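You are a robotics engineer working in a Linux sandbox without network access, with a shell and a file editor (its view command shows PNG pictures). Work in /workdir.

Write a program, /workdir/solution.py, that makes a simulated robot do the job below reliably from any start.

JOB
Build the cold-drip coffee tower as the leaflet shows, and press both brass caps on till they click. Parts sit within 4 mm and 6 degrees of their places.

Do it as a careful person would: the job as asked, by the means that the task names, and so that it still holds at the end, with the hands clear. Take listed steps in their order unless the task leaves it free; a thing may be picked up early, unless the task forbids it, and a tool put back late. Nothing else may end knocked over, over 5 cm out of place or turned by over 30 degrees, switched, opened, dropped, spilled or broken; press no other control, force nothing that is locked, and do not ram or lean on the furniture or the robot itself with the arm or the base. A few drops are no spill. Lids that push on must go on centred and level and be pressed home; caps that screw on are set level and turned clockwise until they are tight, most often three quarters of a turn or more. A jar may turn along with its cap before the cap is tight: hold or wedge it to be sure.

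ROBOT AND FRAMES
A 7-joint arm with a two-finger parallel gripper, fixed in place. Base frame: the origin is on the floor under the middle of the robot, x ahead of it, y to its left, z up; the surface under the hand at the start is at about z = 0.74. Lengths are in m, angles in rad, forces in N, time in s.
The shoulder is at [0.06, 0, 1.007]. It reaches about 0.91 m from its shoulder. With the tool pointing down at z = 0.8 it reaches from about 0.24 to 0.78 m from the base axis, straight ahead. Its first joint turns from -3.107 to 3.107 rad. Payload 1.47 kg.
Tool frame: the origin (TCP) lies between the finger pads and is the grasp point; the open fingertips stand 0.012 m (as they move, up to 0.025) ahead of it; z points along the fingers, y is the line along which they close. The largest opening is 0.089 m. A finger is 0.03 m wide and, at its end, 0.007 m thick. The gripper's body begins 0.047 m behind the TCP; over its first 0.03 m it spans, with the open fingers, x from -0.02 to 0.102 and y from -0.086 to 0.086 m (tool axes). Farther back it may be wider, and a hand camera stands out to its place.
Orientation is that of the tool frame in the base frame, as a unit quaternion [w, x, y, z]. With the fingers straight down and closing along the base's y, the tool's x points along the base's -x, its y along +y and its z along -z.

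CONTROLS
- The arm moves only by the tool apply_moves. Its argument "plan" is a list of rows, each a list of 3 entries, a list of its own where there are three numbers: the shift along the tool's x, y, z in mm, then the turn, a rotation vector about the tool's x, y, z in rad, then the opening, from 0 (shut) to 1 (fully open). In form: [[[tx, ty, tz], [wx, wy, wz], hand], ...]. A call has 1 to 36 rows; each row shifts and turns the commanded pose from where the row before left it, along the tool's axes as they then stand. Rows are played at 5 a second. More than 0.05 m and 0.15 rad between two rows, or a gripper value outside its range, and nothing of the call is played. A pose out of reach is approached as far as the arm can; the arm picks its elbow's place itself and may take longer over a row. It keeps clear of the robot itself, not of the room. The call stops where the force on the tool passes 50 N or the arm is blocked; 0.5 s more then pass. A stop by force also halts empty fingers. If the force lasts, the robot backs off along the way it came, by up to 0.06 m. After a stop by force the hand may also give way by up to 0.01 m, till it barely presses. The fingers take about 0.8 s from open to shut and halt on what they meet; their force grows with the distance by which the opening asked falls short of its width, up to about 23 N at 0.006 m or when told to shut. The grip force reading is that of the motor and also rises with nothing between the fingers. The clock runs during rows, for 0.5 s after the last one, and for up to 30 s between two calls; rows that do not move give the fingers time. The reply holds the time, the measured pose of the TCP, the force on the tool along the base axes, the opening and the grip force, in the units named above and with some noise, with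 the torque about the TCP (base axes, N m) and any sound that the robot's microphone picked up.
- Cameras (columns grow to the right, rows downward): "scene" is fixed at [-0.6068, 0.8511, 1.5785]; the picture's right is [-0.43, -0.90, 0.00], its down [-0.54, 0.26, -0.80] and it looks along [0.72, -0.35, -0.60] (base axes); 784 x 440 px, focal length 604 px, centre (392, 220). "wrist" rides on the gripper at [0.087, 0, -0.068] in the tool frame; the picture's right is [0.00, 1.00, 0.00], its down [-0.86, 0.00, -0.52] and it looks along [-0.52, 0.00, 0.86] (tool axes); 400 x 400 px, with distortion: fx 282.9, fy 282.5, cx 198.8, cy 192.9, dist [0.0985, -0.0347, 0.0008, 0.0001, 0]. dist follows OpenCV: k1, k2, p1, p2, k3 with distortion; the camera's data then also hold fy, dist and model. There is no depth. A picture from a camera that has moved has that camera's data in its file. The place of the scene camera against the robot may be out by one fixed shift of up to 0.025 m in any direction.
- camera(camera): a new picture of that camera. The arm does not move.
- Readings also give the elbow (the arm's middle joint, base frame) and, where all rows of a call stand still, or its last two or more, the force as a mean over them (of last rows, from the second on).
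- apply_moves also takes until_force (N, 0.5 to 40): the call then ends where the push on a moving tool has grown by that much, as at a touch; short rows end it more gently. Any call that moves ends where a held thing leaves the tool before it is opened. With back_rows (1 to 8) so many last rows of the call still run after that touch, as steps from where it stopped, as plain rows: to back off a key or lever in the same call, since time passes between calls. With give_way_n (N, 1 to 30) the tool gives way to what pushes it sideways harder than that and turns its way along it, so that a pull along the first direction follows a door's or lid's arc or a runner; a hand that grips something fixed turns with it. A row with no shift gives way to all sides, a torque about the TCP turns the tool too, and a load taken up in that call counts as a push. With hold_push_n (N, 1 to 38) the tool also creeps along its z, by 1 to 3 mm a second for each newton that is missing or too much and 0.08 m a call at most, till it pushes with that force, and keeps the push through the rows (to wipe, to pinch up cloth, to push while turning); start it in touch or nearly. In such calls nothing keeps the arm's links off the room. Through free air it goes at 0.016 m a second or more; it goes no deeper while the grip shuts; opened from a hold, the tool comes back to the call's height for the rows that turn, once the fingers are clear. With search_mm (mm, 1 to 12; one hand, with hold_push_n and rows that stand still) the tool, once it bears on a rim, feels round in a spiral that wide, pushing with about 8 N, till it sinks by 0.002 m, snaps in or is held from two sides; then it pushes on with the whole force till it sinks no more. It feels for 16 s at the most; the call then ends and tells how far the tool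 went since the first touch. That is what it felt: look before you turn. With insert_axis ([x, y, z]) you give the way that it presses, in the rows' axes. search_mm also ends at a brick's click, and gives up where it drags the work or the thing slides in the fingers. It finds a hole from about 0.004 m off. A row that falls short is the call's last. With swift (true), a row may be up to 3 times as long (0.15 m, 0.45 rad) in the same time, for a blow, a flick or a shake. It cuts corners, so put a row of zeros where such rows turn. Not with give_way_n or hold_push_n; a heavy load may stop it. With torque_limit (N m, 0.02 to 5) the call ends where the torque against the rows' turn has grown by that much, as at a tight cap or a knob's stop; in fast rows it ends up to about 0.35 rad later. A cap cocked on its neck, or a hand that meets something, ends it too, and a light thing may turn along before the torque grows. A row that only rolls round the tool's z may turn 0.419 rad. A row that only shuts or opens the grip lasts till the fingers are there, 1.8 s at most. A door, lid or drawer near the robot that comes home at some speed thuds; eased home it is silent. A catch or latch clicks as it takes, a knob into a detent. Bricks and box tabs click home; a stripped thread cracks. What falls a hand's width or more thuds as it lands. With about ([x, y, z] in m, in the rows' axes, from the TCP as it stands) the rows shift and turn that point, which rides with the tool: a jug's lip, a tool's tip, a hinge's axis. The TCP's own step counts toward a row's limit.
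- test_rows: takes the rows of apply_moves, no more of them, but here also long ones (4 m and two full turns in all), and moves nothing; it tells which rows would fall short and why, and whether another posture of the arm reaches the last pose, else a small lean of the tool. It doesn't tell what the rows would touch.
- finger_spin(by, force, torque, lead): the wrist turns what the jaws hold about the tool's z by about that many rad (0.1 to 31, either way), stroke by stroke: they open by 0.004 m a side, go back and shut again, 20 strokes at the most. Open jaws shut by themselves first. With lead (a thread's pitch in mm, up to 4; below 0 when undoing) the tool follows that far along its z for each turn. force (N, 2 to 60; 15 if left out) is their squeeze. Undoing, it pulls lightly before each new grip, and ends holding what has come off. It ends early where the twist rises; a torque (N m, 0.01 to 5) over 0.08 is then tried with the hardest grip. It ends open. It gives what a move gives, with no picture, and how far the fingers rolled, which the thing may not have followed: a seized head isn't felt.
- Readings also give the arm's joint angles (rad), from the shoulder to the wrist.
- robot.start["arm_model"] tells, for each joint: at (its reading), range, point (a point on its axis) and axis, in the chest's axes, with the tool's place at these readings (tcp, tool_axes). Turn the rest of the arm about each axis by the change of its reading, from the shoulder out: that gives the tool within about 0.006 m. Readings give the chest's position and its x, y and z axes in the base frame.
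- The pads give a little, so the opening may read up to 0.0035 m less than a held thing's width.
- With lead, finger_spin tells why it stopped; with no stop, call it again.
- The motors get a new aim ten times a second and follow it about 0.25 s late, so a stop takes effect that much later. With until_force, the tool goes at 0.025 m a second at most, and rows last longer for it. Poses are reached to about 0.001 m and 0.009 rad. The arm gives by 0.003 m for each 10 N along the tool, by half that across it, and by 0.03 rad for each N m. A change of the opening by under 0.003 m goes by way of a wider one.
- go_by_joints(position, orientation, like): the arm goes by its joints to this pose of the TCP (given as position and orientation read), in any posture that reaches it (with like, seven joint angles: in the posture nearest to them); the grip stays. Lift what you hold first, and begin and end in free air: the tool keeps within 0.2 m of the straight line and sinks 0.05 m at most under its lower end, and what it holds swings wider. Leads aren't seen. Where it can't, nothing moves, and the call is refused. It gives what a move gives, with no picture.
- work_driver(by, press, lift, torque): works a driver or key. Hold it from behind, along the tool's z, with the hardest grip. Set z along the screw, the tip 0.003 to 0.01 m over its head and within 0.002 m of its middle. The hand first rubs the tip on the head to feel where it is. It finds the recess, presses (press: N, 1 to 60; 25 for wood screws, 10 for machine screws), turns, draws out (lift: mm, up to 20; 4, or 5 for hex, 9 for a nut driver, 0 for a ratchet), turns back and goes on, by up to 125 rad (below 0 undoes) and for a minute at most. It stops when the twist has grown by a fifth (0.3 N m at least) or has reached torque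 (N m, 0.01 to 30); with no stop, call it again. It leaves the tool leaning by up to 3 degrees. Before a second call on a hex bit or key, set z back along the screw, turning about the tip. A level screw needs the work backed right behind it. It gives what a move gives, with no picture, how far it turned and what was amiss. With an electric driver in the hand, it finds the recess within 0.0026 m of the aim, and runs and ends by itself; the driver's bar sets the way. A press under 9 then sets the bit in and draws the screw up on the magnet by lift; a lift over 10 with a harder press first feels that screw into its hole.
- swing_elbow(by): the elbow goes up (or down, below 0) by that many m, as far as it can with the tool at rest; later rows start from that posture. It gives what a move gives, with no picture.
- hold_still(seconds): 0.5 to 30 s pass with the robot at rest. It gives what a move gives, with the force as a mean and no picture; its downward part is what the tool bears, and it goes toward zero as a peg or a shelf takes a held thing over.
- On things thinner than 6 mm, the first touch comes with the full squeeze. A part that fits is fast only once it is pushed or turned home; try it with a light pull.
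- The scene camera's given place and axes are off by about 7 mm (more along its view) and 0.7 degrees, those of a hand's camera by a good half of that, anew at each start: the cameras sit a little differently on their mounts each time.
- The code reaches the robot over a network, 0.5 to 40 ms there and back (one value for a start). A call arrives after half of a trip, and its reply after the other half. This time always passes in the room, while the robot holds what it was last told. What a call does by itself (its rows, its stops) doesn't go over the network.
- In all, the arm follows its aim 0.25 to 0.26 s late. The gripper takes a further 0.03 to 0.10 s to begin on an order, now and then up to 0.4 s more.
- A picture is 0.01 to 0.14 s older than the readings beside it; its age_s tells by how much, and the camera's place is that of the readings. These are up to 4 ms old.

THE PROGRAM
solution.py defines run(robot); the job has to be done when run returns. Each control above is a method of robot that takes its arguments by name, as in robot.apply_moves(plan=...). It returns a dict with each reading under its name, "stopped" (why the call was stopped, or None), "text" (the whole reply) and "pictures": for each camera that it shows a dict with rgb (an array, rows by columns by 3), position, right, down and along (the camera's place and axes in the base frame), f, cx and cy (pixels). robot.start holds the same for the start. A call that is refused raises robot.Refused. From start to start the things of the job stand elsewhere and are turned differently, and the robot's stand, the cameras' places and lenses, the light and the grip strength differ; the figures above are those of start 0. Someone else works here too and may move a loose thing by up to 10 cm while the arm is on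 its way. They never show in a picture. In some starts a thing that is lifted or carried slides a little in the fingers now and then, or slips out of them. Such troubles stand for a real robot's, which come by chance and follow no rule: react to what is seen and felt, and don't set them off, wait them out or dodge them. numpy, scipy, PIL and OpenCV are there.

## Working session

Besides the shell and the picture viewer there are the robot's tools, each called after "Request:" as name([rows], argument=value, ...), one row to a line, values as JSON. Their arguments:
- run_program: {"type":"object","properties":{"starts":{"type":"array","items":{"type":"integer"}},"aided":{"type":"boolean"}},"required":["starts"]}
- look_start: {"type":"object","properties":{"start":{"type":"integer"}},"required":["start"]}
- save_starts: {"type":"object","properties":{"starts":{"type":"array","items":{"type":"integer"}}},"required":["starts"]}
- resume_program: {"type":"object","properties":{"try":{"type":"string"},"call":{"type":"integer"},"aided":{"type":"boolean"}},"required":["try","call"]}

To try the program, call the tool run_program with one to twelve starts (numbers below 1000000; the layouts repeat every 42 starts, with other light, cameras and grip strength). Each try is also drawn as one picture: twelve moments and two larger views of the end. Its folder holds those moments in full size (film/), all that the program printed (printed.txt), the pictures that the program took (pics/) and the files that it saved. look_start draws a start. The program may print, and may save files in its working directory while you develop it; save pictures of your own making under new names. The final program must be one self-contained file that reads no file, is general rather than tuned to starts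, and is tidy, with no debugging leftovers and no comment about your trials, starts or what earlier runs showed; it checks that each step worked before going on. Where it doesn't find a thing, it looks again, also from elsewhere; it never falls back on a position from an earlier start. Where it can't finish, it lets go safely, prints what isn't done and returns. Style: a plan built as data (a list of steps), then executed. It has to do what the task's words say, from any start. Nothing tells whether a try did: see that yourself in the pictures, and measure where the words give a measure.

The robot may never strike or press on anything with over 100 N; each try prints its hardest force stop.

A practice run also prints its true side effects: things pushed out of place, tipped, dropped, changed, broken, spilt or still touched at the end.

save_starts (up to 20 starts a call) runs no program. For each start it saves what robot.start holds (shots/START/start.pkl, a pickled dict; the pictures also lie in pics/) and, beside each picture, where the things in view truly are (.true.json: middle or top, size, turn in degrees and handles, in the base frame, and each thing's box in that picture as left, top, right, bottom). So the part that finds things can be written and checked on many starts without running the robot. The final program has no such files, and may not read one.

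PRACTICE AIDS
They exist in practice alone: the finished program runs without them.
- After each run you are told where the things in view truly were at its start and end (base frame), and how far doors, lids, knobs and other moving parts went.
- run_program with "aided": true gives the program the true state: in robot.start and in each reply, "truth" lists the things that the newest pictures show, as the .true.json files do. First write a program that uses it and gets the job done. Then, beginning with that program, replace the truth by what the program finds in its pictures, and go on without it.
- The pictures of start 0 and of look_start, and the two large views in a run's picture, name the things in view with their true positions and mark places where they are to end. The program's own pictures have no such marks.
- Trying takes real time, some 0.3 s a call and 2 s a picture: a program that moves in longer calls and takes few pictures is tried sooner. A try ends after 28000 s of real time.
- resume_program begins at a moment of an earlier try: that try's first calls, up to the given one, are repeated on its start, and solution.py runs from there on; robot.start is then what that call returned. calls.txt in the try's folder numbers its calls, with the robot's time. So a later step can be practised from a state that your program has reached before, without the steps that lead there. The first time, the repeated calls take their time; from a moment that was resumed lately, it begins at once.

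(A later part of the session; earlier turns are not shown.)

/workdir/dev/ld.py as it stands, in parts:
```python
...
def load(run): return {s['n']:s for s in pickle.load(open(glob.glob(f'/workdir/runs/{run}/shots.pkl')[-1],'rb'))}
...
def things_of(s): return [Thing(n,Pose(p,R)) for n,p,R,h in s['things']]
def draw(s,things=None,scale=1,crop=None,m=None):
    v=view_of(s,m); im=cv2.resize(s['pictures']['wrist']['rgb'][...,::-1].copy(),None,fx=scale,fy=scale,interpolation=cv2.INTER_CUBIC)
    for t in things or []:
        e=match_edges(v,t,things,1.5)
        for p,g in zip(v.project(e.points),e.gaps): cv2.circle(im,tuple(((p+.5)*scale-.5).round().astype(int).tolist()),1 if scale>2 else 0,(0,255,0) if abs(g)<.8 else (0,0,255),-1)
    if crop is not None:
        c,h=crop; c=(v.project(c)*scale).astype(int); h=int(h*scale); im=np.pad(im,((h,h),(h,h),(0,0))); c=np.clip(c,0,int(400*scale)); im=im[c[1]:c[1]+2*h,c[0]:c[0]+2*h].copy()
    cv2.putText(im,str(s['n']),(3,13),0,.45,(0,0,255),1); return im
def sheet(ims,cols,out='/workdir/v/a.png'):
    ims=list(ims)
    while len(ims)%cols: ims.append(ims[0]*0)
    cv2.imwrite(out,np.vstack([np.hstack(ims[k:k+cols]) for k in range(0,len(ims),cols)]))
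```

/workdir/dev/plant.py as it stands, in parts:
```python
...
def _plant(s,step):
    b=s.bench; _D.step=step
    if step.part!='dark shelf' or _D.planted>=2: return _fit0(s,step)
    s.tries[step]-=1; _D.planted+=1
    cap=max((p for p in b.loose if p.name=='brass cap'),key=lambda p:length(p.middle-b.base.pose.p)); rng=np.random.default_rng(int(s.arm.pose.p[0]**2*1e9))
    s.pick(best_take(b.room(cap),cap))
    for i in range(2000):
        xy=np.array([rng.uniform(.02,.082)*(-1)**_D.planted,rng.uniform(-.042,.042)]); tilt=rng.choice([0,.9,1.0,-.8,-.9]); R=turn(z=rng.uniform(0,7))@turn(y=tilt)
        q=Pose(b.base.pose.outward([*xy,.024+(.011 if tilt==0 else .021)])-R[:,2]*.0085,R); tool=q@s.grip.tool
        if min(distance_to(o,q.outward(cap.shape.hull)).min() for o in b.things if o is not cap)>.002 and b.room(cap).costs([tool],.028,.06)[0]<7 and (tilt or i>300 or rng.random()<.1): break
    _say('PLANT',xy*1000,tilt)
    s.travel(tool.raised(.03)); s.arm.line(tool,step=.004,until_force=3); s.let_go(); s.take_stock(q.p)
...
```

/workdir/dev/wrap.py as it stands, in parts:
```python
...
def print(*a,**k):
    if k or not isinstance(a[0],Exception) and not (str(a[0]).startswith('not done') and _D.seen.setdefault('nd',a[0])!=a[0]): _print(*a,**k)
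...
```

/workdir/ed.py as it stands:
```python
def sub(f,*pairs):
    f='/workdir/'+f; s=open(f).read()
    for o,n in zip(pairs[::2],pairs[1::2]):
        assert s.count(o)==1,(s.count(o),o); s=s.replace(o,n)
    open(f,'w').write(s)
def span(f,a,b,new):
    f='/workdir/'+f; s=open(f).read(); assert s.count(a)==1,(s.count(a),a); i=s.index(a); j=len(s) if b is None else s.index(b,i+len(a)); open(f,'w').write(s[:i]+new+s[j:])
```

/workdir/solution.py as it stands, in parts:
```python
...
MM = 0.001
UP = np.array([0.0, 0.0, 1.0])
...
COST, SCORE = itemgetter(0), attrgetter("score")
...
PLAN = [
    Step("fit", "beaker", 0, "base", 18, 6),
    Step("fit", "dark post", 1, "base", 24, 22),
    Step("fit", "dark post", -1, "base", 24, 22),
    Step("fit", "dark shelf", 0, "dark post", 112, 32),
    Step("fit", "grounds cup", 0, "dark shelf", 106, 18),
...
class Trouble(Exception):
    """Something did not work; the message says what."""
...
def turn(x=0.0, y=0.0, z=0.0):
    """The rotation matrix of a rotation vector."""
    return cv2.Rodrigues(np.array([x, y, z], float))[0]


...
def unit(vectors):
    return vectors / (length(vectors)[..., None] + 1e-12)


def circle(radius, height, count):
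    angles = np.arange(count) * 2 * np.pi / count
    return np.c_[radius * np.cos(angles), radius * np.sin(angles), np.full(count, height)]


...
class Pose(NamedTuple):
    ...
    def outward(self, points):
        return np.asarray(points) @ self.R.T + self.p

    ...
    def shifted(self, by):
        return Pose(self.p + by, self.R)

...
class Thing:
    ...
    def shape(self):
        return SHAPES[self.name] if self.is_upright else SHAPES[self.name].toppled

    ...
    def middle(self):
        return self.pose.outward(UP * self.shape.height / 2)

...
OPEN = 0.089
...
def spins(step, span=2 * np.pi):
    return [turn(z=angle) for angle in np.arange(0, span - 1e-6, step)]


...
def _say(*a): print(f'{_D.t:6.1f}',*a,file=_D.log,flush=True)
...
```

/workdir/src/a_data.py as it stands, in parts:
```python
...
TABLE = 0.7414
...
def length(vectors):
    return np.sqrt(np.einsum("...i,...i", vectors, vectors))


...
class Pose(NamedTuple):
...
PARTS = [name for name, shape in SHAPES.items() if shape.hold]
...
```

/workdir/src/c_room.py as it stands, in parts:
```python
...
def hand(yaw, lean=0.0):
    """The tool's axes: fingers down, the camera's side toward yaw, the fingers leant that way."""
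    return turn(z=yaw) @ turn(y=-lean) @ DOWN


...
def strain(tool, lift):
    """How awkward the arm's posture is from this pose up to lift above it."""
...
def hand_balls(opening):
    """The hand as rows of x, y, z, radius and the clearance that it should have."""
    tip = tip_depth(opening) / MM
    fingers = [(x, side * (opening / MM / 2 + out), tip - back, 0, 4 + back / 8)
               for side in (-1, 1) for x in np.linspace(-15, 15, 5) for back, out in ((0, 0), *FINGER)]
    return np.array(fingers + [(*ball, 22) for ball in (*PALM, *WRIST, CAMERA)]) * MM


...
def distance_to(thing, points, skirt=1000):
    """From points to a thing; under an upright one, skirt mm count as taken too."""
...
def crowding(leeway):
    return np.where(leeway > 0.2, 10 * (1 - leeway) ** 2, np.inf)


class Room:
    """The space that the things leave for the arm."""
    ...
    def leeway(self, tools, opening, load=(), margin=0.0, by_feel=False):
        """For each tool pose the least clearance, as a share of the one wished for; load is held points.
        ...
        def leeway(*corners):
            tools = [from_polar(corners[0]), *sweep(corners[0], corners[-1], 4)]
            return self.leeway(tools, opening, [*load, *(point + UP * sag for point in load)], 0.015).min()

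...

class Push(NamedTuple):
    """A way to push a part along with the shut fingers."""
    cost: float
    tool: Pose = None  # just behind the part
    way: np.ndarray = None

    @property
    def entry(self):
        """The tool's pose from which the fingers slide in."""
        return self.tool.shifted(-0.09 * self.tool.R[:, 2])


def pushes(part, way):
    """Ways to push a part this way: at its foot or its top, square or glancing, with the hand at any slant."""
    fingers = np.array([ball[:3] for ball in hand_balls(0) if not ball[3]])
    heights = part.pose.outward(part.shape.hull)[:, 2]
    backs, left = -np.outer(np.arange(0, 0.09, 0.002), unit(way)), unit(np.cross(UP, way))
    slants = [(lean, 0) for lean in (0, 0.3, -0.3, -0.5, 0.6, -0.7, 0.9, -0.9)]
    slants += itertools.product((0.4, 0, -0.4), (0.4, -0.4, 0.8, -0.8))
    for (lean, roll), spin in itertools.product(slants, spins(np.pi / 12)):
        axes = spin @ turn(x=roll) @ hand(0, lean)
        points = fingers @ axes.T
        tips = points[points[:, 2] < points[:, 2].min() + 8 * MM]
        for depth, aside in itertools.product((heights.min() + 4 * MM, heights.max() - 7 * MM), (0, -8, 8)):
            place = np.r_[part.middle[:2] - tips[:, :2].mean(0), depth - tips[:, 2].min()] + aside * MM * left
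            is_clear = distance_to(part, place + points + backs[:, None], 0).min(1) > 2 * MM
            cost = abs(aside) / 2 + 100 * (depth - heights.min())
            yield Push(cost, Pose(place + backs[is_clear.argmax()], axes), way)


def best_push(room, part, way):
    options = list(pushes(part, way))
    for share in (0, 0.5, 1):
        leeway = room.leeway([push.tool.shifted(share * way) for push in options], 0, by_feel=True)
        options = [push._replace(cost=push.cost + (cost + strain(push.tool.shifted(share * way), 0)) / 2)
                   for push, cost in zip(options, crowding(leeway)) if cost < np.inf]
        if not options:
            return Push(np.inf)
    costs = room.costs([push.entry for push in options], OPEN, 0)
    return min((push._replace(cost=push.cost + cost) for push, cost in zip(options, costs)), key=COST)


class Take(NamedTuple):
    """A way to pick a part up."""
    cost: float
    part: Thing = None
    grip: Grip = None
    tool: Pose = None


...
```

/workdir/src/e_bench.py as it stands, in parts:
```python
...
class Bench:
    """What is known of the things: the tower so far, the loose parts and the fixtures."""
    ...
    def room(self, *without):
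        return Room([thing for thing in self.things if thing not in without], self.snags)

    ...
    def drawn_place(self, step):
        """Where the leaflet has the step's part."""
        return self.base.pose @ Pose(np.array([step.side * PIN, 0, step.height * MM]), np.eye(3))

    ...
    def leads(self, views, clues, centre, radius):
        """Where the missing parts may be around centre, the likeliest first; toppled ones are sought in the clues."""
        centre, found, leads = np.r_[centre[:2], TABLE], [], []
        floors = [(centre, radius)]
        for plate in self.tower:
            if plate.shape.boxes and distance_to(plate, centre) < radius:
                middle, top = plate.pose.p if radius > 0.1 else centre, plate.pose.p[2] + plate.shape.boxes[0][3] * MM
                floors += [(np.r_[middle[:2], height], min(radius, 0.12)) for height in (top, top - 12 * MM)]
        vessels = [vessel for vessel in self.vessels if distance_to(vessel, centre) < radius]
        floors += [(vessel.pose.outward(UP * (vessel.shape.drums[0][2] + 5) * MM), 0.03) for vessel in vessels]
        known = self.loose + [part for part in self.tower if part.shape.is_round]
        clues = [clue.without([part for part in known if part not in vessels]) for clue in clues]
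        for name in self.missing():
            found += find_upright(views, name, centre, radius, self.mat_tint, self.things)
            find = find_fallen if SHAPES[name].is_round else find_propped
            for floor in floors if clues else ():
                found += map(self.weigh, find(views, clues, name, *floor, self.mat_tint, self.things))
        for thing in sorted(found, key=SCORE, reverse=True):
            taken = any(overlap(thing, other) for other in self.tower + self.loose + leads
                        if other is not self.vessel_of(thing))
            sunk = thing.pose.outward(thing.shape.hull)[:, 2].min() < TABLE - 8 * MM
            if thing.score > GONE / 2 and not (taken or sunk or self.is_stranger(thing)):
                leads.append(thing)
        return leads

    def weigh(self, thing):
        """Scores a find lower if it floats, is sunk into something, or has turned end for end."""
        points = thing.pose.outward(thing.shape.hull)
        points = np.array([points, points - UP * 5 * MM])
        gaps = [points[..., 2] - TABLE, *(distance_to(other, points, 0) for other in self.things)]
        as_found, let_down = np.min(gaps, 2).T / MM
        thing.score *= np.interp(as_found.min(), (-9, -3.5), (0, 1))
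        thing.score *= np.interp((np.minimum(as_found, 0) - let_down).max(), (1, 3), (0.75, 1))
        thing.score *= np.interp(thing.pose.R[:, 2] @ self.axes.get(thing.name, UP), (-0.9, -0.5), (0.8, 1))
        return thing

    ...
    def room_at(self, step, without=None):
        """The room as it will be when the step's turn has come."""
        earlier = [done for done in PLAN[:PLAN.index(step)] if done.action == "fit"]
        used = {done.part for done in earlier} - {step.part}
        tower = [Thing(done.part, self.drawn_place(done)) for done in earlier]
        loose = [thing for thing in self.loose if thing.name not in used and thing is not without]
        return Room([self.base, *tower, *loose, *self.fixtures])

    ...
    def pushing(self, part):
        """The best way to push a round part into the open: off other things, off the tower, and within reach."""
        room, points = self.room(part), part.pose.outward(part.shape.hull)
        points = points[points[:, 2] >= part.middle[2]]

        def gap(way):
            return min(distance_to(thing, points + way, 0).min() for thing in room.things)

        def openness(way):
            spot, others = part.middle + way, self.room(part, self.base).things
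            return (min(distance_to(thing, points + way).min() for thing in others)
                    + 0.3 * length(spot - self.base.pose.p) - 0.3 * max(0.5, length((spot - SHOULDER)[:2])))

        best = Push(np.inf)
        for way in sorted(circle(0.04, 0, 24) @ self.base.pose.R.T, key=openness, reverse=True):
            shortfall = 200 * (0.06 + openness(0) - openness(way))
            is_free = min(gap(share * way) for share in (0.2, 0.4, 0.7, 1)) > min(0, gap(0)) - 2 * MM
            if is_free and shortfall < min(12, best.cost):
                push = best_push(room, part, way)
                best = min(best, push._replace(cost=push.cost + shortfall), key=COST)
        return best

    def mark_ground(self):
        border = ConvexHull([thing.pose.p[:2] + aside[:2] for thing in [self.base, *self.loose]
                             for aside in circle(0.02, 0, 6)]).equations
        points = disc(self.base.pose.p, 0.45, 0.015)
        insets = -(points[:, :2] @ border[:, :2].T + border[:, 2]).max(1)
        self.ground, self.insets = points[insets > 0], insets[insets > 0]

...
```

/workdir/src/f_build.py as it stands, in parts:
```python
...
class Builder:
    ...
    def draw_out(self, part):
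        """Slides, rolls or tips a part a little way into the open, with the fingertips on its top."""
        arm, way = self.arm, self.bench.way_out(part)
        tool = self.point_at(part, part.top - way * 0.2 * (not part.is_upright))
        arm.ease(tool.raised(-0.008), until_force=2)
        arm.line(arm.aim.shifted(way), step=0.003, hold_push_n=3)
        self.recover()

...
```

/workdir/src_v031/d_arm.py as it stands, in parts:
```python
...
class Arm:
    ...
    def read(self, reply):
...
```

```bash
cd /workdir; grep -A22 -m1 PLANT runs/037_start14/log.txt | cut -c1-210; echo; grep -A16 -m1 PLANT runs/037_start3/log.txt | cut -c1-210
```

```text
 304.2 PLANT [-34.9  22.4] 0.0
 313.2 #141 go_over<travel<attempt n=27 p=[259.5 502.  862. ] err=[-4.4 11.6 37.8] 2.8d F=[-11.2 -13.2  51. ] w=21.5/0  stopped in row 27: the force on the tool passed its limit at 64 N (the readings are from a
 313.2 TROUBLE the arm was stopped on its way: stopped in row 27: the force on the tool passed its limit at 64 N (the readings are from after the stop); the commanded pose is now the measured one travel<_plant<
 315.7 #143 rise<recover<attempt n=5 p=[259.7 503.4 901.1] err=[ 0.6  0.8 -1. ] 0.2d F=[-0.1  0.1  0.1] w=21.5/0    
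 319.6 #144 go_over<travel<set_down n=16 p=[122.9 573.8 801. ] err=[ 0.1  2.6 -1.1] 0.1d F=[ 0.2  0.6 -0.9] w=21.5/0    
 322.8 #145 set_down<recover<attempt n=16 p=[122.5 570.  768.1] err=[-0.3 -1.2 12.2] 0.0d F=[0.6 0.2 0. ] w=21.5/0 {'until_force': 3} stopped in row 13: TOUCH  
 323.9 #146 let_go<set_down<recover n=2 p=[122.5 570.  768.1] err=[-0.3 -1.4  0. ] 0.0d F=[ 0.  -0.2  0. ] w=33.6/34    
 325.6 #147 rise<let_go<set_down n=6 p=[123.3 568.5 824.6] err=[ 0.5 -2.9  1.5] 0.0d F=[ 1.6 -0.3  0.1] w=33.6/34    
 327.1 #148 let_go<set_down<recover n=2 p=[123.3 568.5 824.7] err=[ 0.4 -2.   1.2] 0.0d F=[-0.  -0.1  0.1] w=88.8/89    
 327.1 #149 look take_stock<recover<attempt
 330.0 #150 rise<take_stock<recover n=12 p=[123.8 571.4 939.7] err=[ 0.9  0.9 -0.3] 0.0d F=[-0.1 -0.6  0.4] w=88.8/89    
 333.1 #151 go_over<travel<look_from n=13 p=[158.9 575.  980.4] err=[-1.3 -1.1  0.4] 0.2d F=[ 0.1 -0.2 -0. ] w=88.8/89    
 333.1 #152 look look_from<look_about<take_stock
 336.9 #153 go_over<travel<look_from n=16 p=[118.5 538.7 980. ] err=[0.1 0.4 0. ] 0.3d F=[-0.2  0.1  0. ] w=88.8/89    
 336.9 #154 look look_from<look_about<take_stock
 340.7 #155 go_over<travel<look_from n=16 p=[ 87.6 580.8 981.5] err=[ 0.6 -1.6  1.5] 0.2d F=[-0.2  0.1 -0.1] w=88.8/89    
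 340.7 #156 look look_from<look_about<take_stock
 340.7     fit is_gone drip ring moved [ 0.  -0.6  0. ] [-0. -0.  0.] s=0.53/0.77 tilt 0.2 dT=[ 0.1 -1.1 -0.6] tiltT=0
 340.7     fit is_gone pale post moved [ 0.9 -0.6  0. ] [-0. -0. -0.] s=0.53/0.05 tilt 0.5 dT=[ 1.2 -0.7  0.7] tiltT=0
 340.7     fit is_gone dark shelf moved [0.4 0.1 0. ] [ 0. -0.  0.] s=0.77/2.50 tilt 0.6 dT=[ 0.4 -0.   0.6] tiltT=0
 340.7     fit is_gone flask lid moved [0.1 0.3 0. ] [-0. -0. -0.] s=0.76/2.19 tilt 0.9 dT=[-0.1  0.2  0.9] tiltT=0
 340.7     fit is_gone pale post moved [ 0.7 -0.9  0. ] [-0. -0. -0.] s=0.52/0.08 tilt 0.4 dT=[ 0.9 -1.5  0.7] tiltT=0
 340.7     fit is_gone dripper moved [0. 0. 0.] [0. 0. 0.] s=0.00/0.00 tilt 2.8 dT=[-0.5  0.   0.6] tiltT=0

 163.8 PLANT [-37.4  29.1] 0.9
 163.8 #89 TRUTH MOVED dark post to [444. 382. 826.] tilt 2
 171.5 #89 go_over<travel<attempt n=22 p=[414.7 381.  867. ] err=[-2.1 -3.1 38.3] 1.4d F=[-0.7 -0.4  3.4] w=22.1/0  stopped in row 21: the force on the tool passed its limit at 50 N (the readings are from after
 171.5 TROUBLE the arm was stopped on its way: stopped in row 21: the force on the tool passed its limit at 50 N (the readings are from after the stop); the commanded pose is now the measured one travel<_plant<
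 174.1 #91 rise<recover<attempt n=5 p=[415.2 381.7 906.6] err=[ 0.2  0.8 -0.4] 0.0d F=[ 0.2  0.4 -1. ] w=22.1/0    
 179.7 #92 go_over<travel<set_down n=24 p=[191.  445.1 803. ] err=[ 0.1 -1.2 -1.2] 0.4d F=[ 0.  -0.1 -0.9] w=22.1/0    
 183.0 #93 set_down<recover<attempt n=16 p=[191.2 446.  770. ] err=[ 0.3 -0.3 12. ] 0.1d F=[-0.9 -0.9 -0.5] w=22.1/0 {'until_force': 3} stopped in row 14: TOUCH  
 184.1 #94 let_go<set_down<recover n=2 p=[191.2 446.  770. ] err=[ 0.3 -0.2 -0. ] 0.1d F=[-0.2 -0.  -0. ] w=34.0/34    
 185.8 #95 rise<let_go<set_down n=6 p=[190.4 445.6 824.8] err=[-0.5 -0.6 -0.2] 0.1d F=[ 0.4 -0.1  0.4] w=34.0/34    
 187.3 #96 let_go<set_down<recover n=2 p=[191.1 445.9 824.9] err=[ 0.3 -0.1 -0. ] 0.1d F=[-0.2  0.  -0.1] w=88.5/89    
 187.3 #97 look take_stock<recover<attempt
 190.2 #98 rise<take_stock<recover n=12 p=[191.8 445.2 940.9] err=[ 1.  -0.8  0.9] 0.2d F=[ 0.   0.  -0.4] w=88.5/89    
 193.4 #99 go_over<travel<look_from n=13 p=[225.3 442.2 980.9] err=[ 0.  -0.3  0.9] 0.3d F=[ 0.1 -0.  -0.1] w=88.5/89    
 193.4 #100 look look_from<look_about<take_stock
 197.1 #101 go_over<travel<look_from n=16 p=[180.2 410.3 980.2] err=[0.4 0.1 0.2] 0.3d F=[ 0.1 -0.2 -0.1] w=88.5/89    
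 197.1 #102 look look_from<look_about<take_stock
 200.9 #103 go_over<travel<look_from n=16 p=[160.6 460.7 980.4] err=[ 1.1 -0.1  0.4] 0.2d F=[-0.1 -0.2  0. ] w=88.5/89    
```

```bash
cd /workdir; export OMP_NUM_THREADS=1; cat > dev/t11.py <<'E'
exec(open('/workdir/dev/ld.py').read())
S=load('037_start14'); s=[s for s in S.values() if s['n']<141][-1]; th=[t for t in things_of(s) if t.name!='brass cap']
T=[Pose(np.array([.2639,.4904,.7942]),hand(y)) for y in np.arange(0,6.28,.26)]
print(Room(th).leeway(T,.028))
S=load('037_start14'); L=[s for s in S.values() if 338<s['n']<365][:8]
sheet([draw(s,[t for t in things_of(s) if t.name=='brass cap'],3,(np.array([.35,.51,.775]),50)) for s in L],4)
E
python dev/t11.py; grep -E "LEAD.*brass" runs/037_start14/log.txt | awk '$1>390 && $1<800' | cut -c1-130 | head -12
```

```text
[-1.1  -0.68 -1.25 -0.5  -0.75 -0.83 -0.78 -0.47 -0.29 -0.62 -1.05 -1.31 -1.13 -0.72 -0.26 -0.2  -0.12 -0.13 -0.31 -0.29 -0.19 -0.59 -1.02 -1.3  -1.16]
 427.5     LEAD r=0.04 c=4 brass cap s=0.75 at [355.5 519.7 774.2] tilt 0.0 dT=[-0.5 -0.3  0.2] tiltT=0
 427.5     LEAD r=0.04 c=4 brass cap s=0.16 at [373.5 552.8 776.4] tilt 90.0 dT=[17.5 32.8  2.4] tiltT=0
 462.1     LEAD r=0.04 c=3 brass cap s=0.72 at [355.5 519.7 774.5] tilt 1.0 dT=[-0.5 -0.3  0.5] tiltT=0
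 462.1     LEAD r=0.04 c=3 brass cap s=0.20 at [379.1 547.3 749.4] tilt 0.2 dT=[ 23.1  27.3 -24.6] tiltT=0
 772.4     LEAD r=0.04 c=4 brass cap s=0.61 at [342.2 506.6 773.6] tilt 0.0 dT=[-0.8 -0.4 -0.4] tiltT=0
 772.4     LEAD r=0.04 c=4 brass cap s=0.24 at [348.8 485.5 882.1] tilt 87.6 dT=[ -3.2 -56.5 -83.9] tiltT=0
```

```bash
cd /workdir && export OMP_NUM_THREADS=1 OPENBLAS_NUM_THREADS=1 && python - <<'E'
from ed import *
span('src/c_room.py','class Push(','class Take(','''class Push(NamedTuple):
    """A way to push a part along with the shut fingers."""
    cost: float
    tool: Pose = None         # just behind the part
    way: np.ndarray = None    # of the tool
    drift: np.ndarray = None  # the direction that the part will take

    @property
    def entry(self):
        """The tool's pose from which the fingers slide in."""
        return self.tool.shifted(-0.09 * self.tool.R[:, 2])


def pushes(part, way):
    """Ways to push a part this way: at its foot or its top, square or glancing, with the hand at any slant."""
    fingers = np.array([ball[:3] for ball in hand_balls(0) if not ball[3]])
    heights = part.pose.outward(part.shape.hull)[:, 2]
    backs, left = -np.outer(np.arange(0, 0.09, 0.002), unit(way)), unit(np.cross(UP, way))
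    slants = [(lean, 0) for lean in (0, 0.3, -0.3, -0.5, 0.6, -0.7, 0.9, -0.9)]
    slants += itertools.product((0.4, 0, -0.4), (0.4, -0.4, 0.8, -0.8))
    for (lean, roll), spin in itertools.product(slants, spins(np.pi / 12)):
        axes = spin @ turn(x=roll) @ hand(0, lean)
        points = fingers @ axes.T
        tips = points[points[:, 2] < points[:, 2].min() + 8 * MM]
        for depth, aside in itertools.product((heights.min() + 4 * MM, heights.max() - 7 * MM), (0, -8, 8)):
            place = np.r_[part.middle[:2] - tips[:, :2].mean(0), depth - tips[:, 2].min()] + aside * MM * left
            gaps = distance_to(part, place + points + backs[:, None], 0)
            clear = np.argmax(gaps.min(1) > 2 * MM)
            tool = Pose(place + backs[clear], axes)
            touch = tool.p + points[gaps[clear] < gaps[clear].min() + MM].mean(0)
            drift = unit(way) + unit((part.middle - touch) * [1, 1, 0])
            yield Push(abs(aside) / 2 + 100 * (depth - heights.min()), tool, way, drift)


def with_costs(options, costs, limit):
    """The options that stay under the limit when these costs are added."""
    return [option._replace(cost=total) for option, cost in zip(options, costs)
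            if (total := option.cost + cost) < limit]


def best_push(room, options, best):
    """The best of the pushes that there is room for, if it beats the best so far."""
    for share in (0, 0.5, 1):
        if tools := [push.tool.shifted(share * push.way) for push in options]:
            costs = crowding(room.leeway(tools, 0, by_feel=True)) + [strain(tool, 0) for tool in tools]
            options = with_costs(options, costs / 2, best.cost)
    options = with_costs(options, room.costs([push.entry for push in options], OPEN, 0), best.cost)
    return min(options, key=COST, default=best)


''')
span('src/e_bench.py','''        best = Push(np.inf)
        for way in''','    def mark_ground','''        def cost(way):
            gain = openness(way) - openness(0)
            is_free = min(gap(share * way) for share in (0.2, 0.4, 0.7, 1)) > min(0, gap(0)) - 2 * MM
            return -200 * gain if is_free and gain > 0 else np.inf

        ways, best = circle(0.04, 0, 24) @ self.base.pose.R.T, Push(np.inf)
        costs = np.array([cost(way) for way in ways])
        for i in np.argsort(costs):
            options = list(pushes(part, ways[i])) if costs[i] < best.cost else []
            drifts = [max(costs[i], costs[np.argmax(ways @ push.drift)]) for push in options]
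            best = best_push(room, with_costs(options, drifts, best.cost), best)
        return best

''')
sub('dev/plant.py',"step.part!='dark shelf'","step.part!='beaker'","for o in b.things if o is not cap)>.002","for o in b.room_at(PLAN[3],cap).things)>.002","    _say('PLANT'","    else: raise Trouble('no planting')\n    _say('PLANT'","rng.choice([0,.9,1.0,-.8,-.9])","rng.choice([0,1.1,1.2,1.3])","(.011 if tilt==0 else .021)","(.011 if tilt==0 else .026)","<7 and","<5 and","rng.random()<.1)","rng.random()<.05)")
E
./mk.sh; cat dev/plant.py >> solution.py
(timeout 2500 python dev/t9.py 0 > /tmp/d0 2>&1; timeout 2500 python dev/t9.py 1 > /tmp/d1 2>&1) > /dev/null 2>&1 &
```

```text
2197 solution.py
```

Request:
run_program(starts=[14,2,30,37], aided=true)

```text
start 14: the program ran to its end; ended at 1702 s after 668 calls; force stops 0; side effects: none; picture: runs/038_start14/film.png
truly, at the start (base frame, m): tower base middle [0.303, 0.498, 0.764], turned -138.0 degrees; coffee beaker middle [0.153, 0.584, 0.781], turned 72.0 degrees; dark post middle [0.456, 0.317, 0.809], turned -41.0 degrees; pale post middle [0.522, 0.392, 0.8], turned -41.0 degrees; dark post middle [0.489, 0.354, 0.809], turned -41.0 degrees; pale post middle [0.555, 0.429, 0.8], turned -41.0 degrees; dark shelf middle [0.18, 0.7, 0.759], turned -42.0 degrees; pale shelf middle [0.317, 0.718, 0.756], turned 136.0 degrees; grounds cup middle [0.15, 0.431, 0.769], turned -11.0 degrees; mesh filter middle [0.278, 0.283, 0.756], turned 13.0 degrees; drip ring middle [0.44, 0.444, 0.75], turned -33.0 degrees; brass dripper middle [0.645, 0.527, 0.758], turned -123.0 degrees; water flask middle [0.499, 0.529, 0.779], turned -116.0 degrees; flask lid middle [0.032, 0.632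, 0.755], turned -158.0 degrees; brass cap middle [0.412, 0.575, 0.75], turned 13.0 degrees; brass cap middle [0.385, 0.278, 0.75], turned -72.0 degrees
truly, at the end (base frame, m): tower base middle [0.303, 0.498, 0.764], turned -138.0 degrees; coffee beaker middle [0.303, 0.498, 0.798], turned 51.0 degrees; dark post middle [0.254, 0.454, 0.826], turned -10.0 degrees; pale post middle [0.254, 0.454, 0.916], turned -17.0 degrees; dark post middle [0.352, 0.542, 0.826], turned -19.0 degrees; pale post middle [0.352, 0.542, 0.916], turned -19.0 degrees; dark shelf middle [0.304, 0.498, 0.859], turned 42.0 degrees; pale shelf middle [0.303, 0.498, 0.951], turned -138.0 degrees; grounds cup middle [0.303, 0.499, 0.874], turned -9.0 degrees; drip ring middle [0.304, 0.499, 0.903], turned -21.0 degrees; brass dripper middle [0.303, 0.498, 0.955], turned -26.0 degrees; water flask middle [0.302, 0.499, 0.998], turned 36.0 degrees; flask lid middle [0.303, 0.499, 1.042], turned 168.0 degrees; brass cap middle [0.254, 0.454, 0.966], turned -64.0 degrees; brass cap middle [0.352, 0.542, 0.966], turned -104.0 degrees
t 1702.3 pics 203 cpu 850

start 2: the program ran to its end; ended at 1355 s after 473 calls; force stops 0; side effects: none; picture: runs/038_start2/film.png
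truly, at the start (base frame, m): tower base middle [0.343, 0.435, 0.764], turned -45.0 degrees; coffee beaker middle [0.121, 0.459, 0.781], turned -37.0 degrees; dark post middle [0.453, 0.259, 0.809], turned -45.0 degrees; pale post middle [0.523, 0.33, 0.8], turned -45.0 degrees; dark post middle [0.488, 0.294, 0.809], turned -45.0 degrees; pale post middle [0.558, 0.366, 0.8], turned -45.0 degrees; dark shelf middle [0.183, 0.581, 0.759], turned -26.0 degrees; pale shelf middle [0.287, 0.645, 0.758], turned 129.0 degrees; grounds cup middle [0.214, 0.285, 0.769], turned 141.0 degrees; mesh filter middle [0.408, 0.31, 0.756], turned 134.0 degrees; drip ring middle [0.32, 0.2, 0.75], turned 35.0 degrees; brass dripper middle [0.299, 0.314, 0.76], turned -39.0 degrees; water flask middle [0.444, 0.155, 0.779], turned 35.0 degrees; flask lid middle [0.043, 0.51, 0.755], turned 79.0 degrees; brass cap middle [0.236, 0.413, 0.75], turned 148.0 degrees; brass cap middle [0.371, 0.116, 0.75], turned -84.0 degrees
truly, at the end (base frame, m): tower base middle [0.343, 0.435, 0.764], turned -45.0 degrees; coffee beaker middle [0.345, 0.435, 0.799], turned -61.0 degrees; dark post middle [0.39, 0.388, 0.826], turned -30.0 degrees; pale post middle [0.297, 0.481, 0.916], turned -40.0 degrees; dark post middle [0.296, 0.481, 0.826], turned -9.0 degrees; pale post middle [0.39, 0.388, 0.916], turned -150.0 degrees; dark shelf middle [0.344, 0.435, 0.859], turned 135.0 degrees; pale shelf middle [0.344, 0.435, 0.951], turned -45.0 degrees; grounds cup middle [0.344, 0.435, 0.874], turned 136.0 degrees; drip ring middle [0.344, 0.436, 0.903], turned 50.0 degrees; brass dripper middle [0.299, 0.314, 0.76], turned -39.0 degrees; water flask middle [0.444, 0.155, 0.779], turned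 35.0 degrees; flask lid middle [0.043, 0.51, 0.755], turned 79.0 degrees; brass cap middle [0.307, 0.438, 0.774], turned 165.0 degrees; brass cap middle [0.297, 0.481, 0.966], turned -151.0 degrees
not done: fit brass cap
t 1354.7 pics 141 cpu 879

start 30: the program ran to its end; ended at 1244 s after 448 calls; force stops 0; side effects: none; picture: runs/038_start30/film.png
truly, at the start (base frame, m): tower base middle [0.338, 0.421, 0.764], turned -48.0 degrees; coffee beaker middle [0.117, 0.429, 0.781], turned -55.0 degrees; dark post middle [0.441, 0.154, 0.809], turned -47.0 degrees; pale post middle [0.514, 0.223, 0.8], turned -47.0 degrees; dark post middle [0.477, 0.188, 0.809], turned -47.0 degrees; pale post middle [0.55, 0.257, 0.8], turned -47.0 degrees; dark shelf middle [0.162, 0.55, 0.755], turned -60.0 degrees; pale shelf middle [0.31, 0.634, 0.759], turned -42.0 degrees; grounds cup middle [0.185, 0.384, 0.769], turned -46.0 degrees; mesh filter middle [0.254, 0.325, 0.756], turned -98.0 degrees; drip ring middle [0.328, 0.229, 0.75], turned -37.0 degrees; brass dripper middle [0.416, 0.289, 0.76], turned 43.0 degrees; water flask middle [0.451, 0.553, 0.778], turned 34.0 degrees; flask lid middle [0.055, 0.508, 0.755], turned -106.0 degrees; brass cap middle [0.451, 0.249, 0.75], turned -82.0 degrees; brass cap middle [0.467, 0.327, 0.75], turned 87.0 degrees
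truly, at the end (base frame, m): tower base middle [0.338, 0.42, 0.764], turned -48.0 degrees; coffee beaker middle [0.339, 0.421, 0.799], turned -82.0 degrees; dark post middle [0.382, 0.372, 0.826], turned -15.0 degrees; pale post middle [0.382, 0.372, 0.917], turned -104.0 degrees; dark shelf middle [0.337, 0.421, 0.859], turned 132.0 degrees; pale shelf middle [0.337, 0.421, 0.952], turned 132.0 degrees; grounds cup middle [0.338, 0.421, 0.874], turned -71.0 degrees; drip ring middle [0.338, 0.421, 0.903], turned -25.0 degrees; brass dripper middle [0.416, 0.289, 0.76], turned 43.0 degrees; water flask middle [0.451, 0.553, 0.778], turned 34.0 degrees; flask lid middle [0.055, 0.508, 0.755], turned -106.0 degrees; brass cap middle [0.415, 0.346, 0.75], turned 122.0 degrees; brass cap middle [0.293, 0.469, 0.966], turned 168.0 degrees
not done: fit brass cap
t 1244.3 pics 138 cpu 813

start 37: the program ran to its end; ended at 2062 s after 664 calls; force stops 0; side effects: none; picture: runs/038_start37/film.png
truly, at the start (base frame, m): tower base middle [0.386, 0.458, 0.764], turned 33.0 degrees; coffee beaker middle [0.095, 0.452, 0.781], turned -40.0 degrees; dark post middle [0.484, 0.23, 0.809], turned -45.0 degrees; pale post middle [0.555, 0.301, 0.8], turned -45.0 degrees; dark post middle [0.52, 0.265, 0.809], turned -45.0 degrees; pale post middle [0.59, 0.336, 0.8], turned -45.0 degrees; dark shelf middle [0.208, 0.596, 0.759], turned -61.0 degrees; pale shelf middle [0.27, 0.629, 0.759], turned 119.0 degrees; grounds cup middle [0.187, 0.433, 0.769], turned -57.0 degrees; mesh filter middle [0.425, 0.094, 0.756], turned -164.0 degrees; drip ring middle [0.262, 0.317, 0.75], turned 54.0 degrees; brass dripper middle [0.356, 0.217, 0.76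], turned -4.0 degrees; water flask middle [0.529, 0.415, 0.779], turned 45.0 degrees; flask lid middle [0.05, 0.526, 0.755], turned -45.0 degrees; brass cap middle [0.383, 0.309, 0.75], turned 89.0 degrees; brass cap middle [0.481, 0.33, 0.75], turned 74.0 degrees
truly, at the end (base frame, m): tower base middle [0.386, 0.458, 0.764], turned 33.0 degrees; coffee beaker middle [0.385, 0.458, 0.799], turned -77.0 degrees; dark post middle [0.331, 0.422, 0.826], turned -22.0 degrees; pale post middle [0.441, 0.494, 0.916], turned -52.0 degrees; dark post middle [0.441, 0.494, 0.826], turned 28.0 degrees; pale post middle [0.331, 0.422, 0.917], turned -102.0 degrees; dark shelf middle [0.385, 0.457, 0.859], turned 34.0 degrees; pale shelf middle [0.386, 0.459, 0.952], turned -147.0 degrees; grounds cup middle [0.384, 0.457, 0.874], turned -74.0 degrees; drip ring middle [0.385, 0.457, 0.903], turned 18.0 degrees; brass dripper middle [0.356, 0.217, 0.76], turned -4.0 degrees; water flask middle [0.529, 0.415, 0.779], turned 45.0 degrees; flask lid middle [0.05, 0.526, 0.755], turned -45.0 degrees; brass cap middle [0.113, 0.498, 0.753], turned -130.0 degrees; brass cap middle [0.441, 0.494, 0.966], turned -138.0 degrees
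not done: fit brass cap
t 2062.3 pics 206 cpu 1824
```

```bash
cd /workdir; cat > pl.sh <<'E'
for d in runs/$1*; do echo "-- $d"; grep -h -E "PLANT|TROUBLE|TRUTH MOVED ${2:-brass cap}|REFUSED|Error|blocked|push_out<.*until_force|TAKE ${2:-brass}|draw_out.*hold" $d/log.txt | sed -E "s/push_out<free<fit/PUSH/; s/\{'until_force': 3\}//; s/ err=.* F=\[[^]]*\]//; s/ w=[0-9./-]+//; s/TRUTH MOVED brass cap to/>/; s/\[[-0-9. ]+\] \[[-0-9. ]+\] lean/lean/; s/([0-9]{3})\.[0-9]?/\1/g; s/ +/ /g; s/stopped in row//; s/<fit<.*//; s/ w 34.*//" | uniq -f1 | cut -c1-110 | head -40; done
E
bash pl.sh 038; tail -n 8 /tmp/d0 /tmp/d1
```

```text
-- runs/038_start14
 55.7 TAKE brass cap cost 0.4/0.2 lean 0.05
 73.6 PLANT [-68.9 -39.8] 0.0
 123 TAKE brass cap cost 0.2/0.0 lean 0.01
 151 PLANT [ 48.8 -26.3] 0.0
 688 TAKE brass cap cost 11.6/5.1 lean -0.44
 704 #315 > [278 429 774] tilt 0
 707 TROUBLE the fingers missed the brass cap _pick2<move_aside
 802 #335 PUSH n=23 p=[353 512 803] 
 804 #337 PUSH n=14 p=[357 510 805 ]  3: TOUCH 
 900 #356 PUSH n=23 p=[297 444 801] 
 901 #358 > [266 395 774] tilt 0
 904 #358 PUSH n=14 p=[286 405 802]  14: TOUCH 
 904 #359 > [255 370 750] tilt 180
 965 TAKE brass cap cost 6.0/0.3 lean -0.18
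1059 TAKE brass cap cost 0.9/0.0 lean -0.21
1141 TAKE brass cap cost 0.3/0.0 lean -0.00
1212 #450 PUSH n=23 p=[349 511 804] 
1213 #452 > [371 500 774] tilt 0
1215 #452 PUSH n=14 p=[362 506 804]  6: TOUCH 
1271 TAKE brass cap cost 8.0/5.7 lean -0.55
1346 TROUBLE the arm was stopped on its way:  7: the held thing left the tool; the commanded pose is now the m
1394 TROUBLE the dripper is not where it was pick<_pick2<move_aside
1500 TROUBLE the arm was stopped on its way:  7: the held thing left the tool; the commanded pose is now the m
-- runs/038_start2
 56.3 TAKE brass cap cost 0.6/0.4 lean 0.14
 74.6 PLANT [-79.2 23. ] 0.0
 123 TAKE brass cap cost 0.1/0.0 lean -0.00
 153 PLANT [41.8 20.6] 0.0
 547 #263 PUSH n=23 p=[354 363 801] 
 548 #265 > [405 349 753] tilt 90
 551 #265 PUSH n=14 p=[388 343 803] 
 615 TAKE brass cap cost 7.1/1.3 lean 0.94
 709 TAKE brass cap cost 0.3/0.0 lean -0.00
 785 #332 PUSH n=23 p=[264 463 792] 
 786 #334 > [307 438 774] tilt 0
 788 #334 PUSH n=14 p=[273 447 793]  8: TOUCH 
 845 TROUBLE the brass cap can't be reached draw_out<free
-- runs/038_start30
 57.1 TAKE brass cap cost 1.1/0.4 lean -0.14
 73.9 PLANT [-79. -30.3] 1.1
 129 TAKE brass cap cost 0.1/0.0 lean 0.01
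 153 #56 > [448 233 750] tilt 0
 156 TROUBLE the brass cap is not where it was pick<_pick2<_plant<attempt<build<run<run<<module><_run_code
 375 TROUBLE the mesh filter is not on its seat _new
 511 TAKE brass cap cost 4.4/0.3 lean -0.52
 520 TROUBLE the brass cap is not where it was pick<_pick2<move_aside
 577 TAKE brass cap cost 0.5/0.0 lean 0.00
 672 #307 PUSH n=23 p=[399 403 799 ] 
 672 #309 > [415 346 750] tilt 180
 676 #309 PUSH n=14 p=[438 392 799] 
 734 TROUBLE the brass cap can't be reached draw_out<free
-- runs/038_start37
 56.9 TAKE brass cap cost 1.6/0.8 lean -0.22
 72.9 PLANT [-65.7 -25.7] 1.1
 129 TAKE brass cap cost 0.1/0.0 lean -0.01
 161 PLANT [ 45.9 -30.5] 0.0
 559 #265 PUSH n=23 p=[375 401 794] 
 559 #267 > [262 375 753] tilt 143
 563 #267 PUSH n=14 p=[350 370 794] 
 563 #268 > [272 376 750] tilt 180
 663 #286 PUSH n=23 p=[447 457 803]  23: TOUCH 
 664 #288 > [435 442 774] tilt 0
 667 #288 PUSH n=14 p=[440 424 804]  13: TOUCH 
 733 TROUBLE the brass cap can't be reached draw_out<free
1069 #381 PUSH n=23 p=[437 460 804 ] 
1070 #383 > [438 436 774] tilt 0
1072 #383 PUSH n=14 p=[439 449 804]  6: TOUCH 
1128 TAKE brass cap cost 7.2/5.1 lean -0.45
1166 #407 > [441 438 777] tilt 17
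1170 TROUBLE the fingers missed the brass cap _pick2<move_aside
1231 TAKE brass cap cost 13.3/5.1 lean -0.45
1279 TROUBLE the arm was stopped on its way:  30: the held thing left the tool; the commanded pose is now the 
1309 TAKE brass cap cost 6.6/0.3 lean -0.21
1412 TAKE brass cap cost 0.9/0.0 lean -0.21
1493 TAKE brass cap cost 0.3/0.0 lean 0.00
1529 TROUBLE the brass cap can't be reached draw_out<free
==> /tmp/d0 <==
8 brass cap [-35. -20.] tilt 90 far 16 False
18 brass cap [-71. -91.] tilt 90 far 86 True 12/0.0
18 dripper [-77. -93.] tilt 180 far 88 True
32 brass cap [ 83. -95.] tilt 180 far 106 False
32 dripper [-71. -49.] tilt 90 far 46 False 2/0.4 2/0.4
36 brass cap [-32. -24.] tilt 132 far 24 False
Counter({('old', False, 'new', True): 30, ('old', True, 'new', True): 5, ('old', False, 'new', False): 4, ('old', True, 'new', False): 2}) 2066

==> /tmp/d1 <==
5 brass cap [-37. -29.] tilt 180 far 16 False
11 brass cap [ 39. -42.] tilt 132 far 53 False 14/0.0 2/0.4 6/0.9
21 brass cap [-51. -19.] tilt 180 far 4 False
21 brass cap [ 70. -79.] tilt 90 far 98 False
33 brass cap [-22. -32.] tilt 0 far 34 False
37 brass cap [85. 16.] tilt 180 far 85 False 3/-0.7
37 mesh filter [134. -38.] tilt 180 far 116 True
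Counter({('old', False, 'new', True): 20, ('old', False, 'new', False): 6, ('old', True, 'new', True): 5, ('old', True, 'new', False): 1}) 1268
```

```bash
cd /workdir; export OMP_NUM_THREADS=1; grep -E "LEAD.*brass|TRUTH MOVED" runs/038_start37/log.txt | awk '$1>1270 && $1<1540' | cut -c1-130 | head -14; echo;  grep -E "LEAD.*brass" runs/038_start30/log.txt | awk '$1>672' | cut -c1-130 | head -4
cat > dev/t12.py <<'E'
exec(open('/workdir/dev/ld.py').read())
def state(run,t):
    s=[s for s in load(run).values() if s['last']['time']<t][-1]; th=things_of(s); b=Bench(th[0]); b.loose=[t for t in th if t.name in PARTS]; b.fixtures=[t for t in th[1:] if t.name not in PARTS]
    for st in PLAN:
        for x in b.loose[:]:
            if x.name==st.part and length(x.pose.p-b.drawn_place(st).p)<.006: b.fitted[st]=x; b.loose.remove(x)
    return b
if not sys.argv[1:]:
  for run,t in(('038_start30',900),('038_start37',1700)):
    b=state(run,t); print([(p.name,p.middle*1000,round(p.pose.tilt,2)) for p in b.loose])
E
python dev/t12.py
```

```text
1295.7     LEAD r=0.04 c=4 brass cap s=0.10 at [134.9 496.4 755.2] tilt 63.9 dT=[21.9 -1.6  2.2] tiltT=90
1295.7     LEAD r=0.25 c=0 brass cap s=0.58 at [272.3 375.  751.7] tilt 0.3 dT=[ 0.3 -1.   1.7] tiltT=180
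1295.7     LEAD r=0.25 c=0 brass cap s=0.42 at [112.5 498.4 750.5] tilt 0.3 dT=[-0.5  0.4 -2.5] tiltT=90
1309.7     LEAD r=0.04 c=3 brass cap s=0.66 at [272.2 375.8 749.9] tilt 180.0 dT=[ 0.2 -0.2 -0.1] tiltT=180
1387.6     LEAD r=0.04 c=4 brass cap s=0.55 at [146.5 451.2 752.4] tilt 90.0 dT=[ 0.5  0.2 -0.6] tiltT=90
1412.9     LEAD r=0.04 c=3 brass cap s=0.57 at [146.2 451.2 752.4] tilt 90.0 dT=[ 0.2  0.2 -0.6] tiltT=90
1477.3     LEAD r=0.04 c=4 brass cap s=0.93 at [149.2 452.  751. ] tilt 0.3 dT=[ 0.2 -1.   1. ] tiltT=0
1493.7     LEAD r=0.04 c=3 brass cap s=0.90 at [148.9 452.4 750.3] tilt 0.1 dT=[-0.1 -0.6  0.3] tiltT=0

 695.9     LEAD r=0.04 c=4 brass cap s=0.34 at [425.2 421.4 752.4] tilt 90.0 dT=[10.2 75.4  2.4] tiltT=180
 695.9     LEAD r=0.04 c=4 brass cap s=0.32 at [418.5 350.8 754.8] tilt 180.0 dT=[3.5 4.8 4.8] tiltT=180
 734.7     LEAD r=0.04 c=3 brass cap s=0.49 at [400.5 418.6 749.5] tilt 0.6 dT=[-14.5  72.6  -0.5] tiltT=180
 734.7     LEAD r=0.04 c=3 brass cap s=0.46 at [388.3 432.6 749.2] tilt 0.9 dT=[-26.7  86.6  -0.8] tiltT=180
[('flask lid', array([ 54.93, 507.84, 755.77]), np.float64(0.01)), ('dripper', array([415.84, 289.06, 759.24]), np.float64(0.01)), ('water flask', array([450.07, 553.49, 777.12]), np.float64(0.07)), ('brass cap', array([400.54, 418.65, 749.54]), np.float64(0.01))]
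[('flask lid', array([ 50.35, 525.55, 755.52]), np.float64(0.02)), ('dripper', array([356.3 , 217.47, 759.59]), np.float64(0.03)), ('water flask', array([529.65, 415.62, 778.38]), np.float64(0.0)), ('brass cap', array([451.87, 513.85, 749.69]), np.float64(0.0))]
```

```bash
cd /workdir; grep -n -A12 "^def overlap" src/b_vision.py; grep -n -A26 "^def find_upright" src/b_vision.py; grep -n -A22 "^def rate" src/b_vision.py;  grep -n -A16 "^def outline_match" src/b_vision.py; grep -n "^GONE\|^FOUND\|^SURE\|^LIKELY" src/*.py
```

```text
477:def overlap(one, other):
478-    """Whether one thing claims the other's spot, rather than lying beside it or on it."""
479-    lowest = other.pose.inward(one.pose.outward(one.shape.hull))[:, 2].min()
480-    if one.shape.is_round and any(lowest > (height - 8) * MM for *_, height in other.shape.boxes):
481-        return False
482-    ones, others = (thing.pose.outward(np.outer([0.25, 0.5, 0.75], UP * thing.shape.height)) for thing in (one, other))
483-    return length((ones[:, None] - others)[..., :2]).min() < 0.75 * (one.shape.radius + other.shape.radius)
484-
485-
339:def find_upright(views, name, centre, radius, mat_tint, others=()):
340-    """Likely places of an upright thing around centre, which lies on the table; best first."""
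341-    shape = SHAPES[name]
342-    if shape.is_round:
343-        places = disc(centre + UP * shape.rest * MM, radius, 3 * MM)
344-        poses = best_poses(views, thinned(shape.outline_from([UP * 0.4]), 36), places, [np.eye(3)], 8)
345-    else:
346-        poses = plate_poses(views, shape, centre, radius)
347-    things = [Thing(name, pose) for pose in poses]
348-    for thing in things:
349-        fit(views, [thing], rest_slack(thing), reaches=(3, 2, 1.5) if shape.is_round else (5, 4, 3, 2, 1.5))
350-        rate(views, thing, mat_tint, others)
351-    return sorted(things, key=SCORE, reverse=True)
352-
353-
354-def centred_outline(shape, eyes, count):
355-    """Some rows of the outline, as seen from the eyes, with the origin in the shape's middle."""
356-    return thinned(shape.outline_from(eyes), count) - np.r_[UP * shape.height / 2, 0, 0, 0, 0]
357-
358-
359-def thing_about(name, middle):
360-    """The thing whose middle has this pose."""
361-    return Thing(name, middle.shifted(-middle.R[:, 2] * SHAPES[name].height / 2))
362-
363-
364-def lying(tilt, step):
365-    """The rotations, a step apart, of a round part that lies at this tilt."""
278:def rate(views, thing, mat_tint, others=()):
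279-    """Scores a thing by its outline; lower if little of it is in sight, and the more its colour is off."""
280-    thing.score, in_sight = outline_match(views, [thing], others)
281-    if mat_tint is None:
282-        return thing
283-    thing.score *= min(1, in_sight / 1.3)
284-    for swatch in thing.shape.swatches:
285-        points = thing.pose.outward(circle(swatch.radius, swatch.height, 12) * MM)
286-        tint = log_tint(views, points, [other for other in others if other is not thing])
287-        if tint is not None:
288-            spread = [0.08, 0.12, 0.18 if swatch.matt else 0.5] + np.abs(swatch.tint) * [0.3, 0.4, 0.15]
289-            off = np.abs(tint - mat_tint - swatch.tint) / spread
290-            thing.score /= 1 + max(0.0, off.max() - 1) ** 2
291-    return thing
292-
293-
294-def spins(step, span=2 * np.pi):
295-    return [turn(z=angle) for angle in np.arange(0, span - 1e-6, step)]
296-
297-
298-def rest_slack(thing):
299-    """How far a thing's pose on the table may differ from a rough guess."""
300-    if thing.name == "base":
161:def outline_match(views, group, others=()):
162-    """The share of the group's outline in sight that lies on edges, and how much is in sight."""
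163-    edges = [match_edges(view, thing, others, 1.5) for view in views for thing in group]
164-    hits = sum((np.abs(e.gaps) < 0.7).sum() for e in edges)
165-    seen = sum(len(e.gaps) for e in edges)
166-    return hits / (seen + 8), seen / len(group[0].shape.outline)
167-
168-
169-def edge_equations(edges, pivot, axes, reach):
170-    """Weighted rows (shift, turn about the pivot, both along axes) and gaps for least squares."""
171-    met = ~np.isnan(edges.gaps)
172-    slopes, gaps = edges.slopes[met], edges.gaps[met]
173-    weights = 1 / np.sqrt(1 + (gaps / (0.3 * reach)) ** 2)
174-    rows = np.c_[slopes @ axes, np.cross(edges.points[met] - pivot, slopes) @ axes]
175-    return rows * weights[:, None], gaps * weights
176-
177-
src/b_vision.py:4:GONE, LIKELY, FOUND, SURE = 0.2, 0.3, 0.38, 0.48  # grades for the share of a thing's outline that meets edges
```

```bash
cd /workdir; export OMP_NUM_THREADS=1 OPENBLAS_NUM_THREADS=1; python - <<'E'
from ed import *
sub('src/e_bench.py','''            sunk = thing.pose.outward(thing.shape.hull)[:, 2].min() < TABLE - 8 * MM
''','''            points = thing.pose.outward(thing.shape.hull)
            sunk = min(points[:, 2].min() - TABLE, distance_to(self.base, points).min()) < -8 * MM
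''')
E
grep -E "LEAD|look|TROUBLE" runs/038_start30/log.txt | awk '$1>672 && $1<740' | cut -c1-110; grep -E "LEAD.*brass" runs/038_start37/log.txt | awk '$1>1279 && $1<1312' | cut -c1-130
cat > dev/t13.py <<'E'
exec(open('/workdir/dev/ld.py').read())
S=load('038_start30'); L=[s for s in S.values() if 676<s['last']['time']<735][:8]
sheet([draw(s,[],2,(np.array([.40,.375,.76]),90)) for s in L],4)
E
python dev/t13.py
```

```text
 682.5 #313 look take_stock<push_out<free
 688.3 #315 go_over<travel<look_from n=16 p=[ 504.   341.7 1085.4] err=[-0.2  0.7 -0.5] 0.3d F=[0.1 0.  0.2] w
 688.3 #316 look look_from<look_about<take_stock
 692.1 #317 go_over<travel<look_from n=16 p=[ 423.5  363.  1086. ] err=[-0.2  0.1  0.1] 0.4d F=[ 0.1 -0.2 -0.1
 692.1 #318 look look_from<look_about<take_stock
 695.9 #319 go_over<travel<look_from n=16 p=[ 401.9  446.2 1085.9] err=[ 0.1 -2.  -0. ] 0.1d F=[-0.1  0.3 -0.1
 695.9 #320 look look_from<look_about<take_stock
 695.9     LEAD r=0.04 c=4 brass cap s=0.34 at [425.2 421.4 752.4] tilt 90.0 dT=[10.2 75.4  2.4] tiltT=180
 695.9     LEAD r=0.04 c=4 brass cap s=0.32 at [418.5 350.8 754.8] tilt 180.0 dT=[3.5 4.8 4.8] tiltT=180
 727.2 #321 go_over<travel<look_from n=4 p=[ 389.5  467.4 1039.8] err=[-0.7  0.2  0.6] 0.1d F=[-0.1  0.2  0.1]
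 727.2 #322 look look_from<look_about<follow_up
 731.0 #323 go_over<travel<look_from n=16 p=[ 403.9  393.4 1039. ] err=[-1.  -1.7 -0.2] 0.2d F=[-0.1 -0.   0.1
 731.0 #324 look look_from<look_about<follow_up
 734.7 #325 go_over<travel<look_from n=16 p=[458.6 398.9 992.2] err=[ 0.1 -0.2 -0.3] 0.2d F=[ 0.1 -0.2  0.2] w
 734.7 #326 look look_from<look_about<follow_up
 734.7     LEAD r=0.04 c=3 brass cap s=0.49 at [400.5 418.6 749.5] tilt 0.6 dT=[-14.5  72.6  -0.5] tiltT=180
 734.7     LEAD r=0.04 c=3 brass cap s=0.46 at [388.3 432.6 749.2] tilt 0.9 dT=[-26.7  86.6  -0.8] tiltT=180
 734.7 TROUBLE the brass cap can't be reached draw_out<free<fit<_new<_plant<attempt<build<run<run
1295.7     LEAD r=0.04 c=4 brass cap s=0.10 at [134.9 496.4 755.2] tilt 63.9 dT=[21.9 -1.6  2.2] tiltT=90
1295.7     LEAD r=0.25 c=0 brass cap s=0.58 at [272.3 375.  751.7] tilt 0.3 dT=[ 0.3 -1.   1.7] tiltT=180
1295.7     LEAD r=0.25 c=0 brass cap s=0.42 at [112.5 498.4 750.5] tilt 0.3 dT=[-0.5  0.4 -2.5] tiltT=90
1309.7     LEAD r=0.04 c=3 brass cap s=0.66 at [272.2 375.8 749.9] tilt 180.0 dT=[ 0.2 -0.2 -0.1] tiltT=180
```

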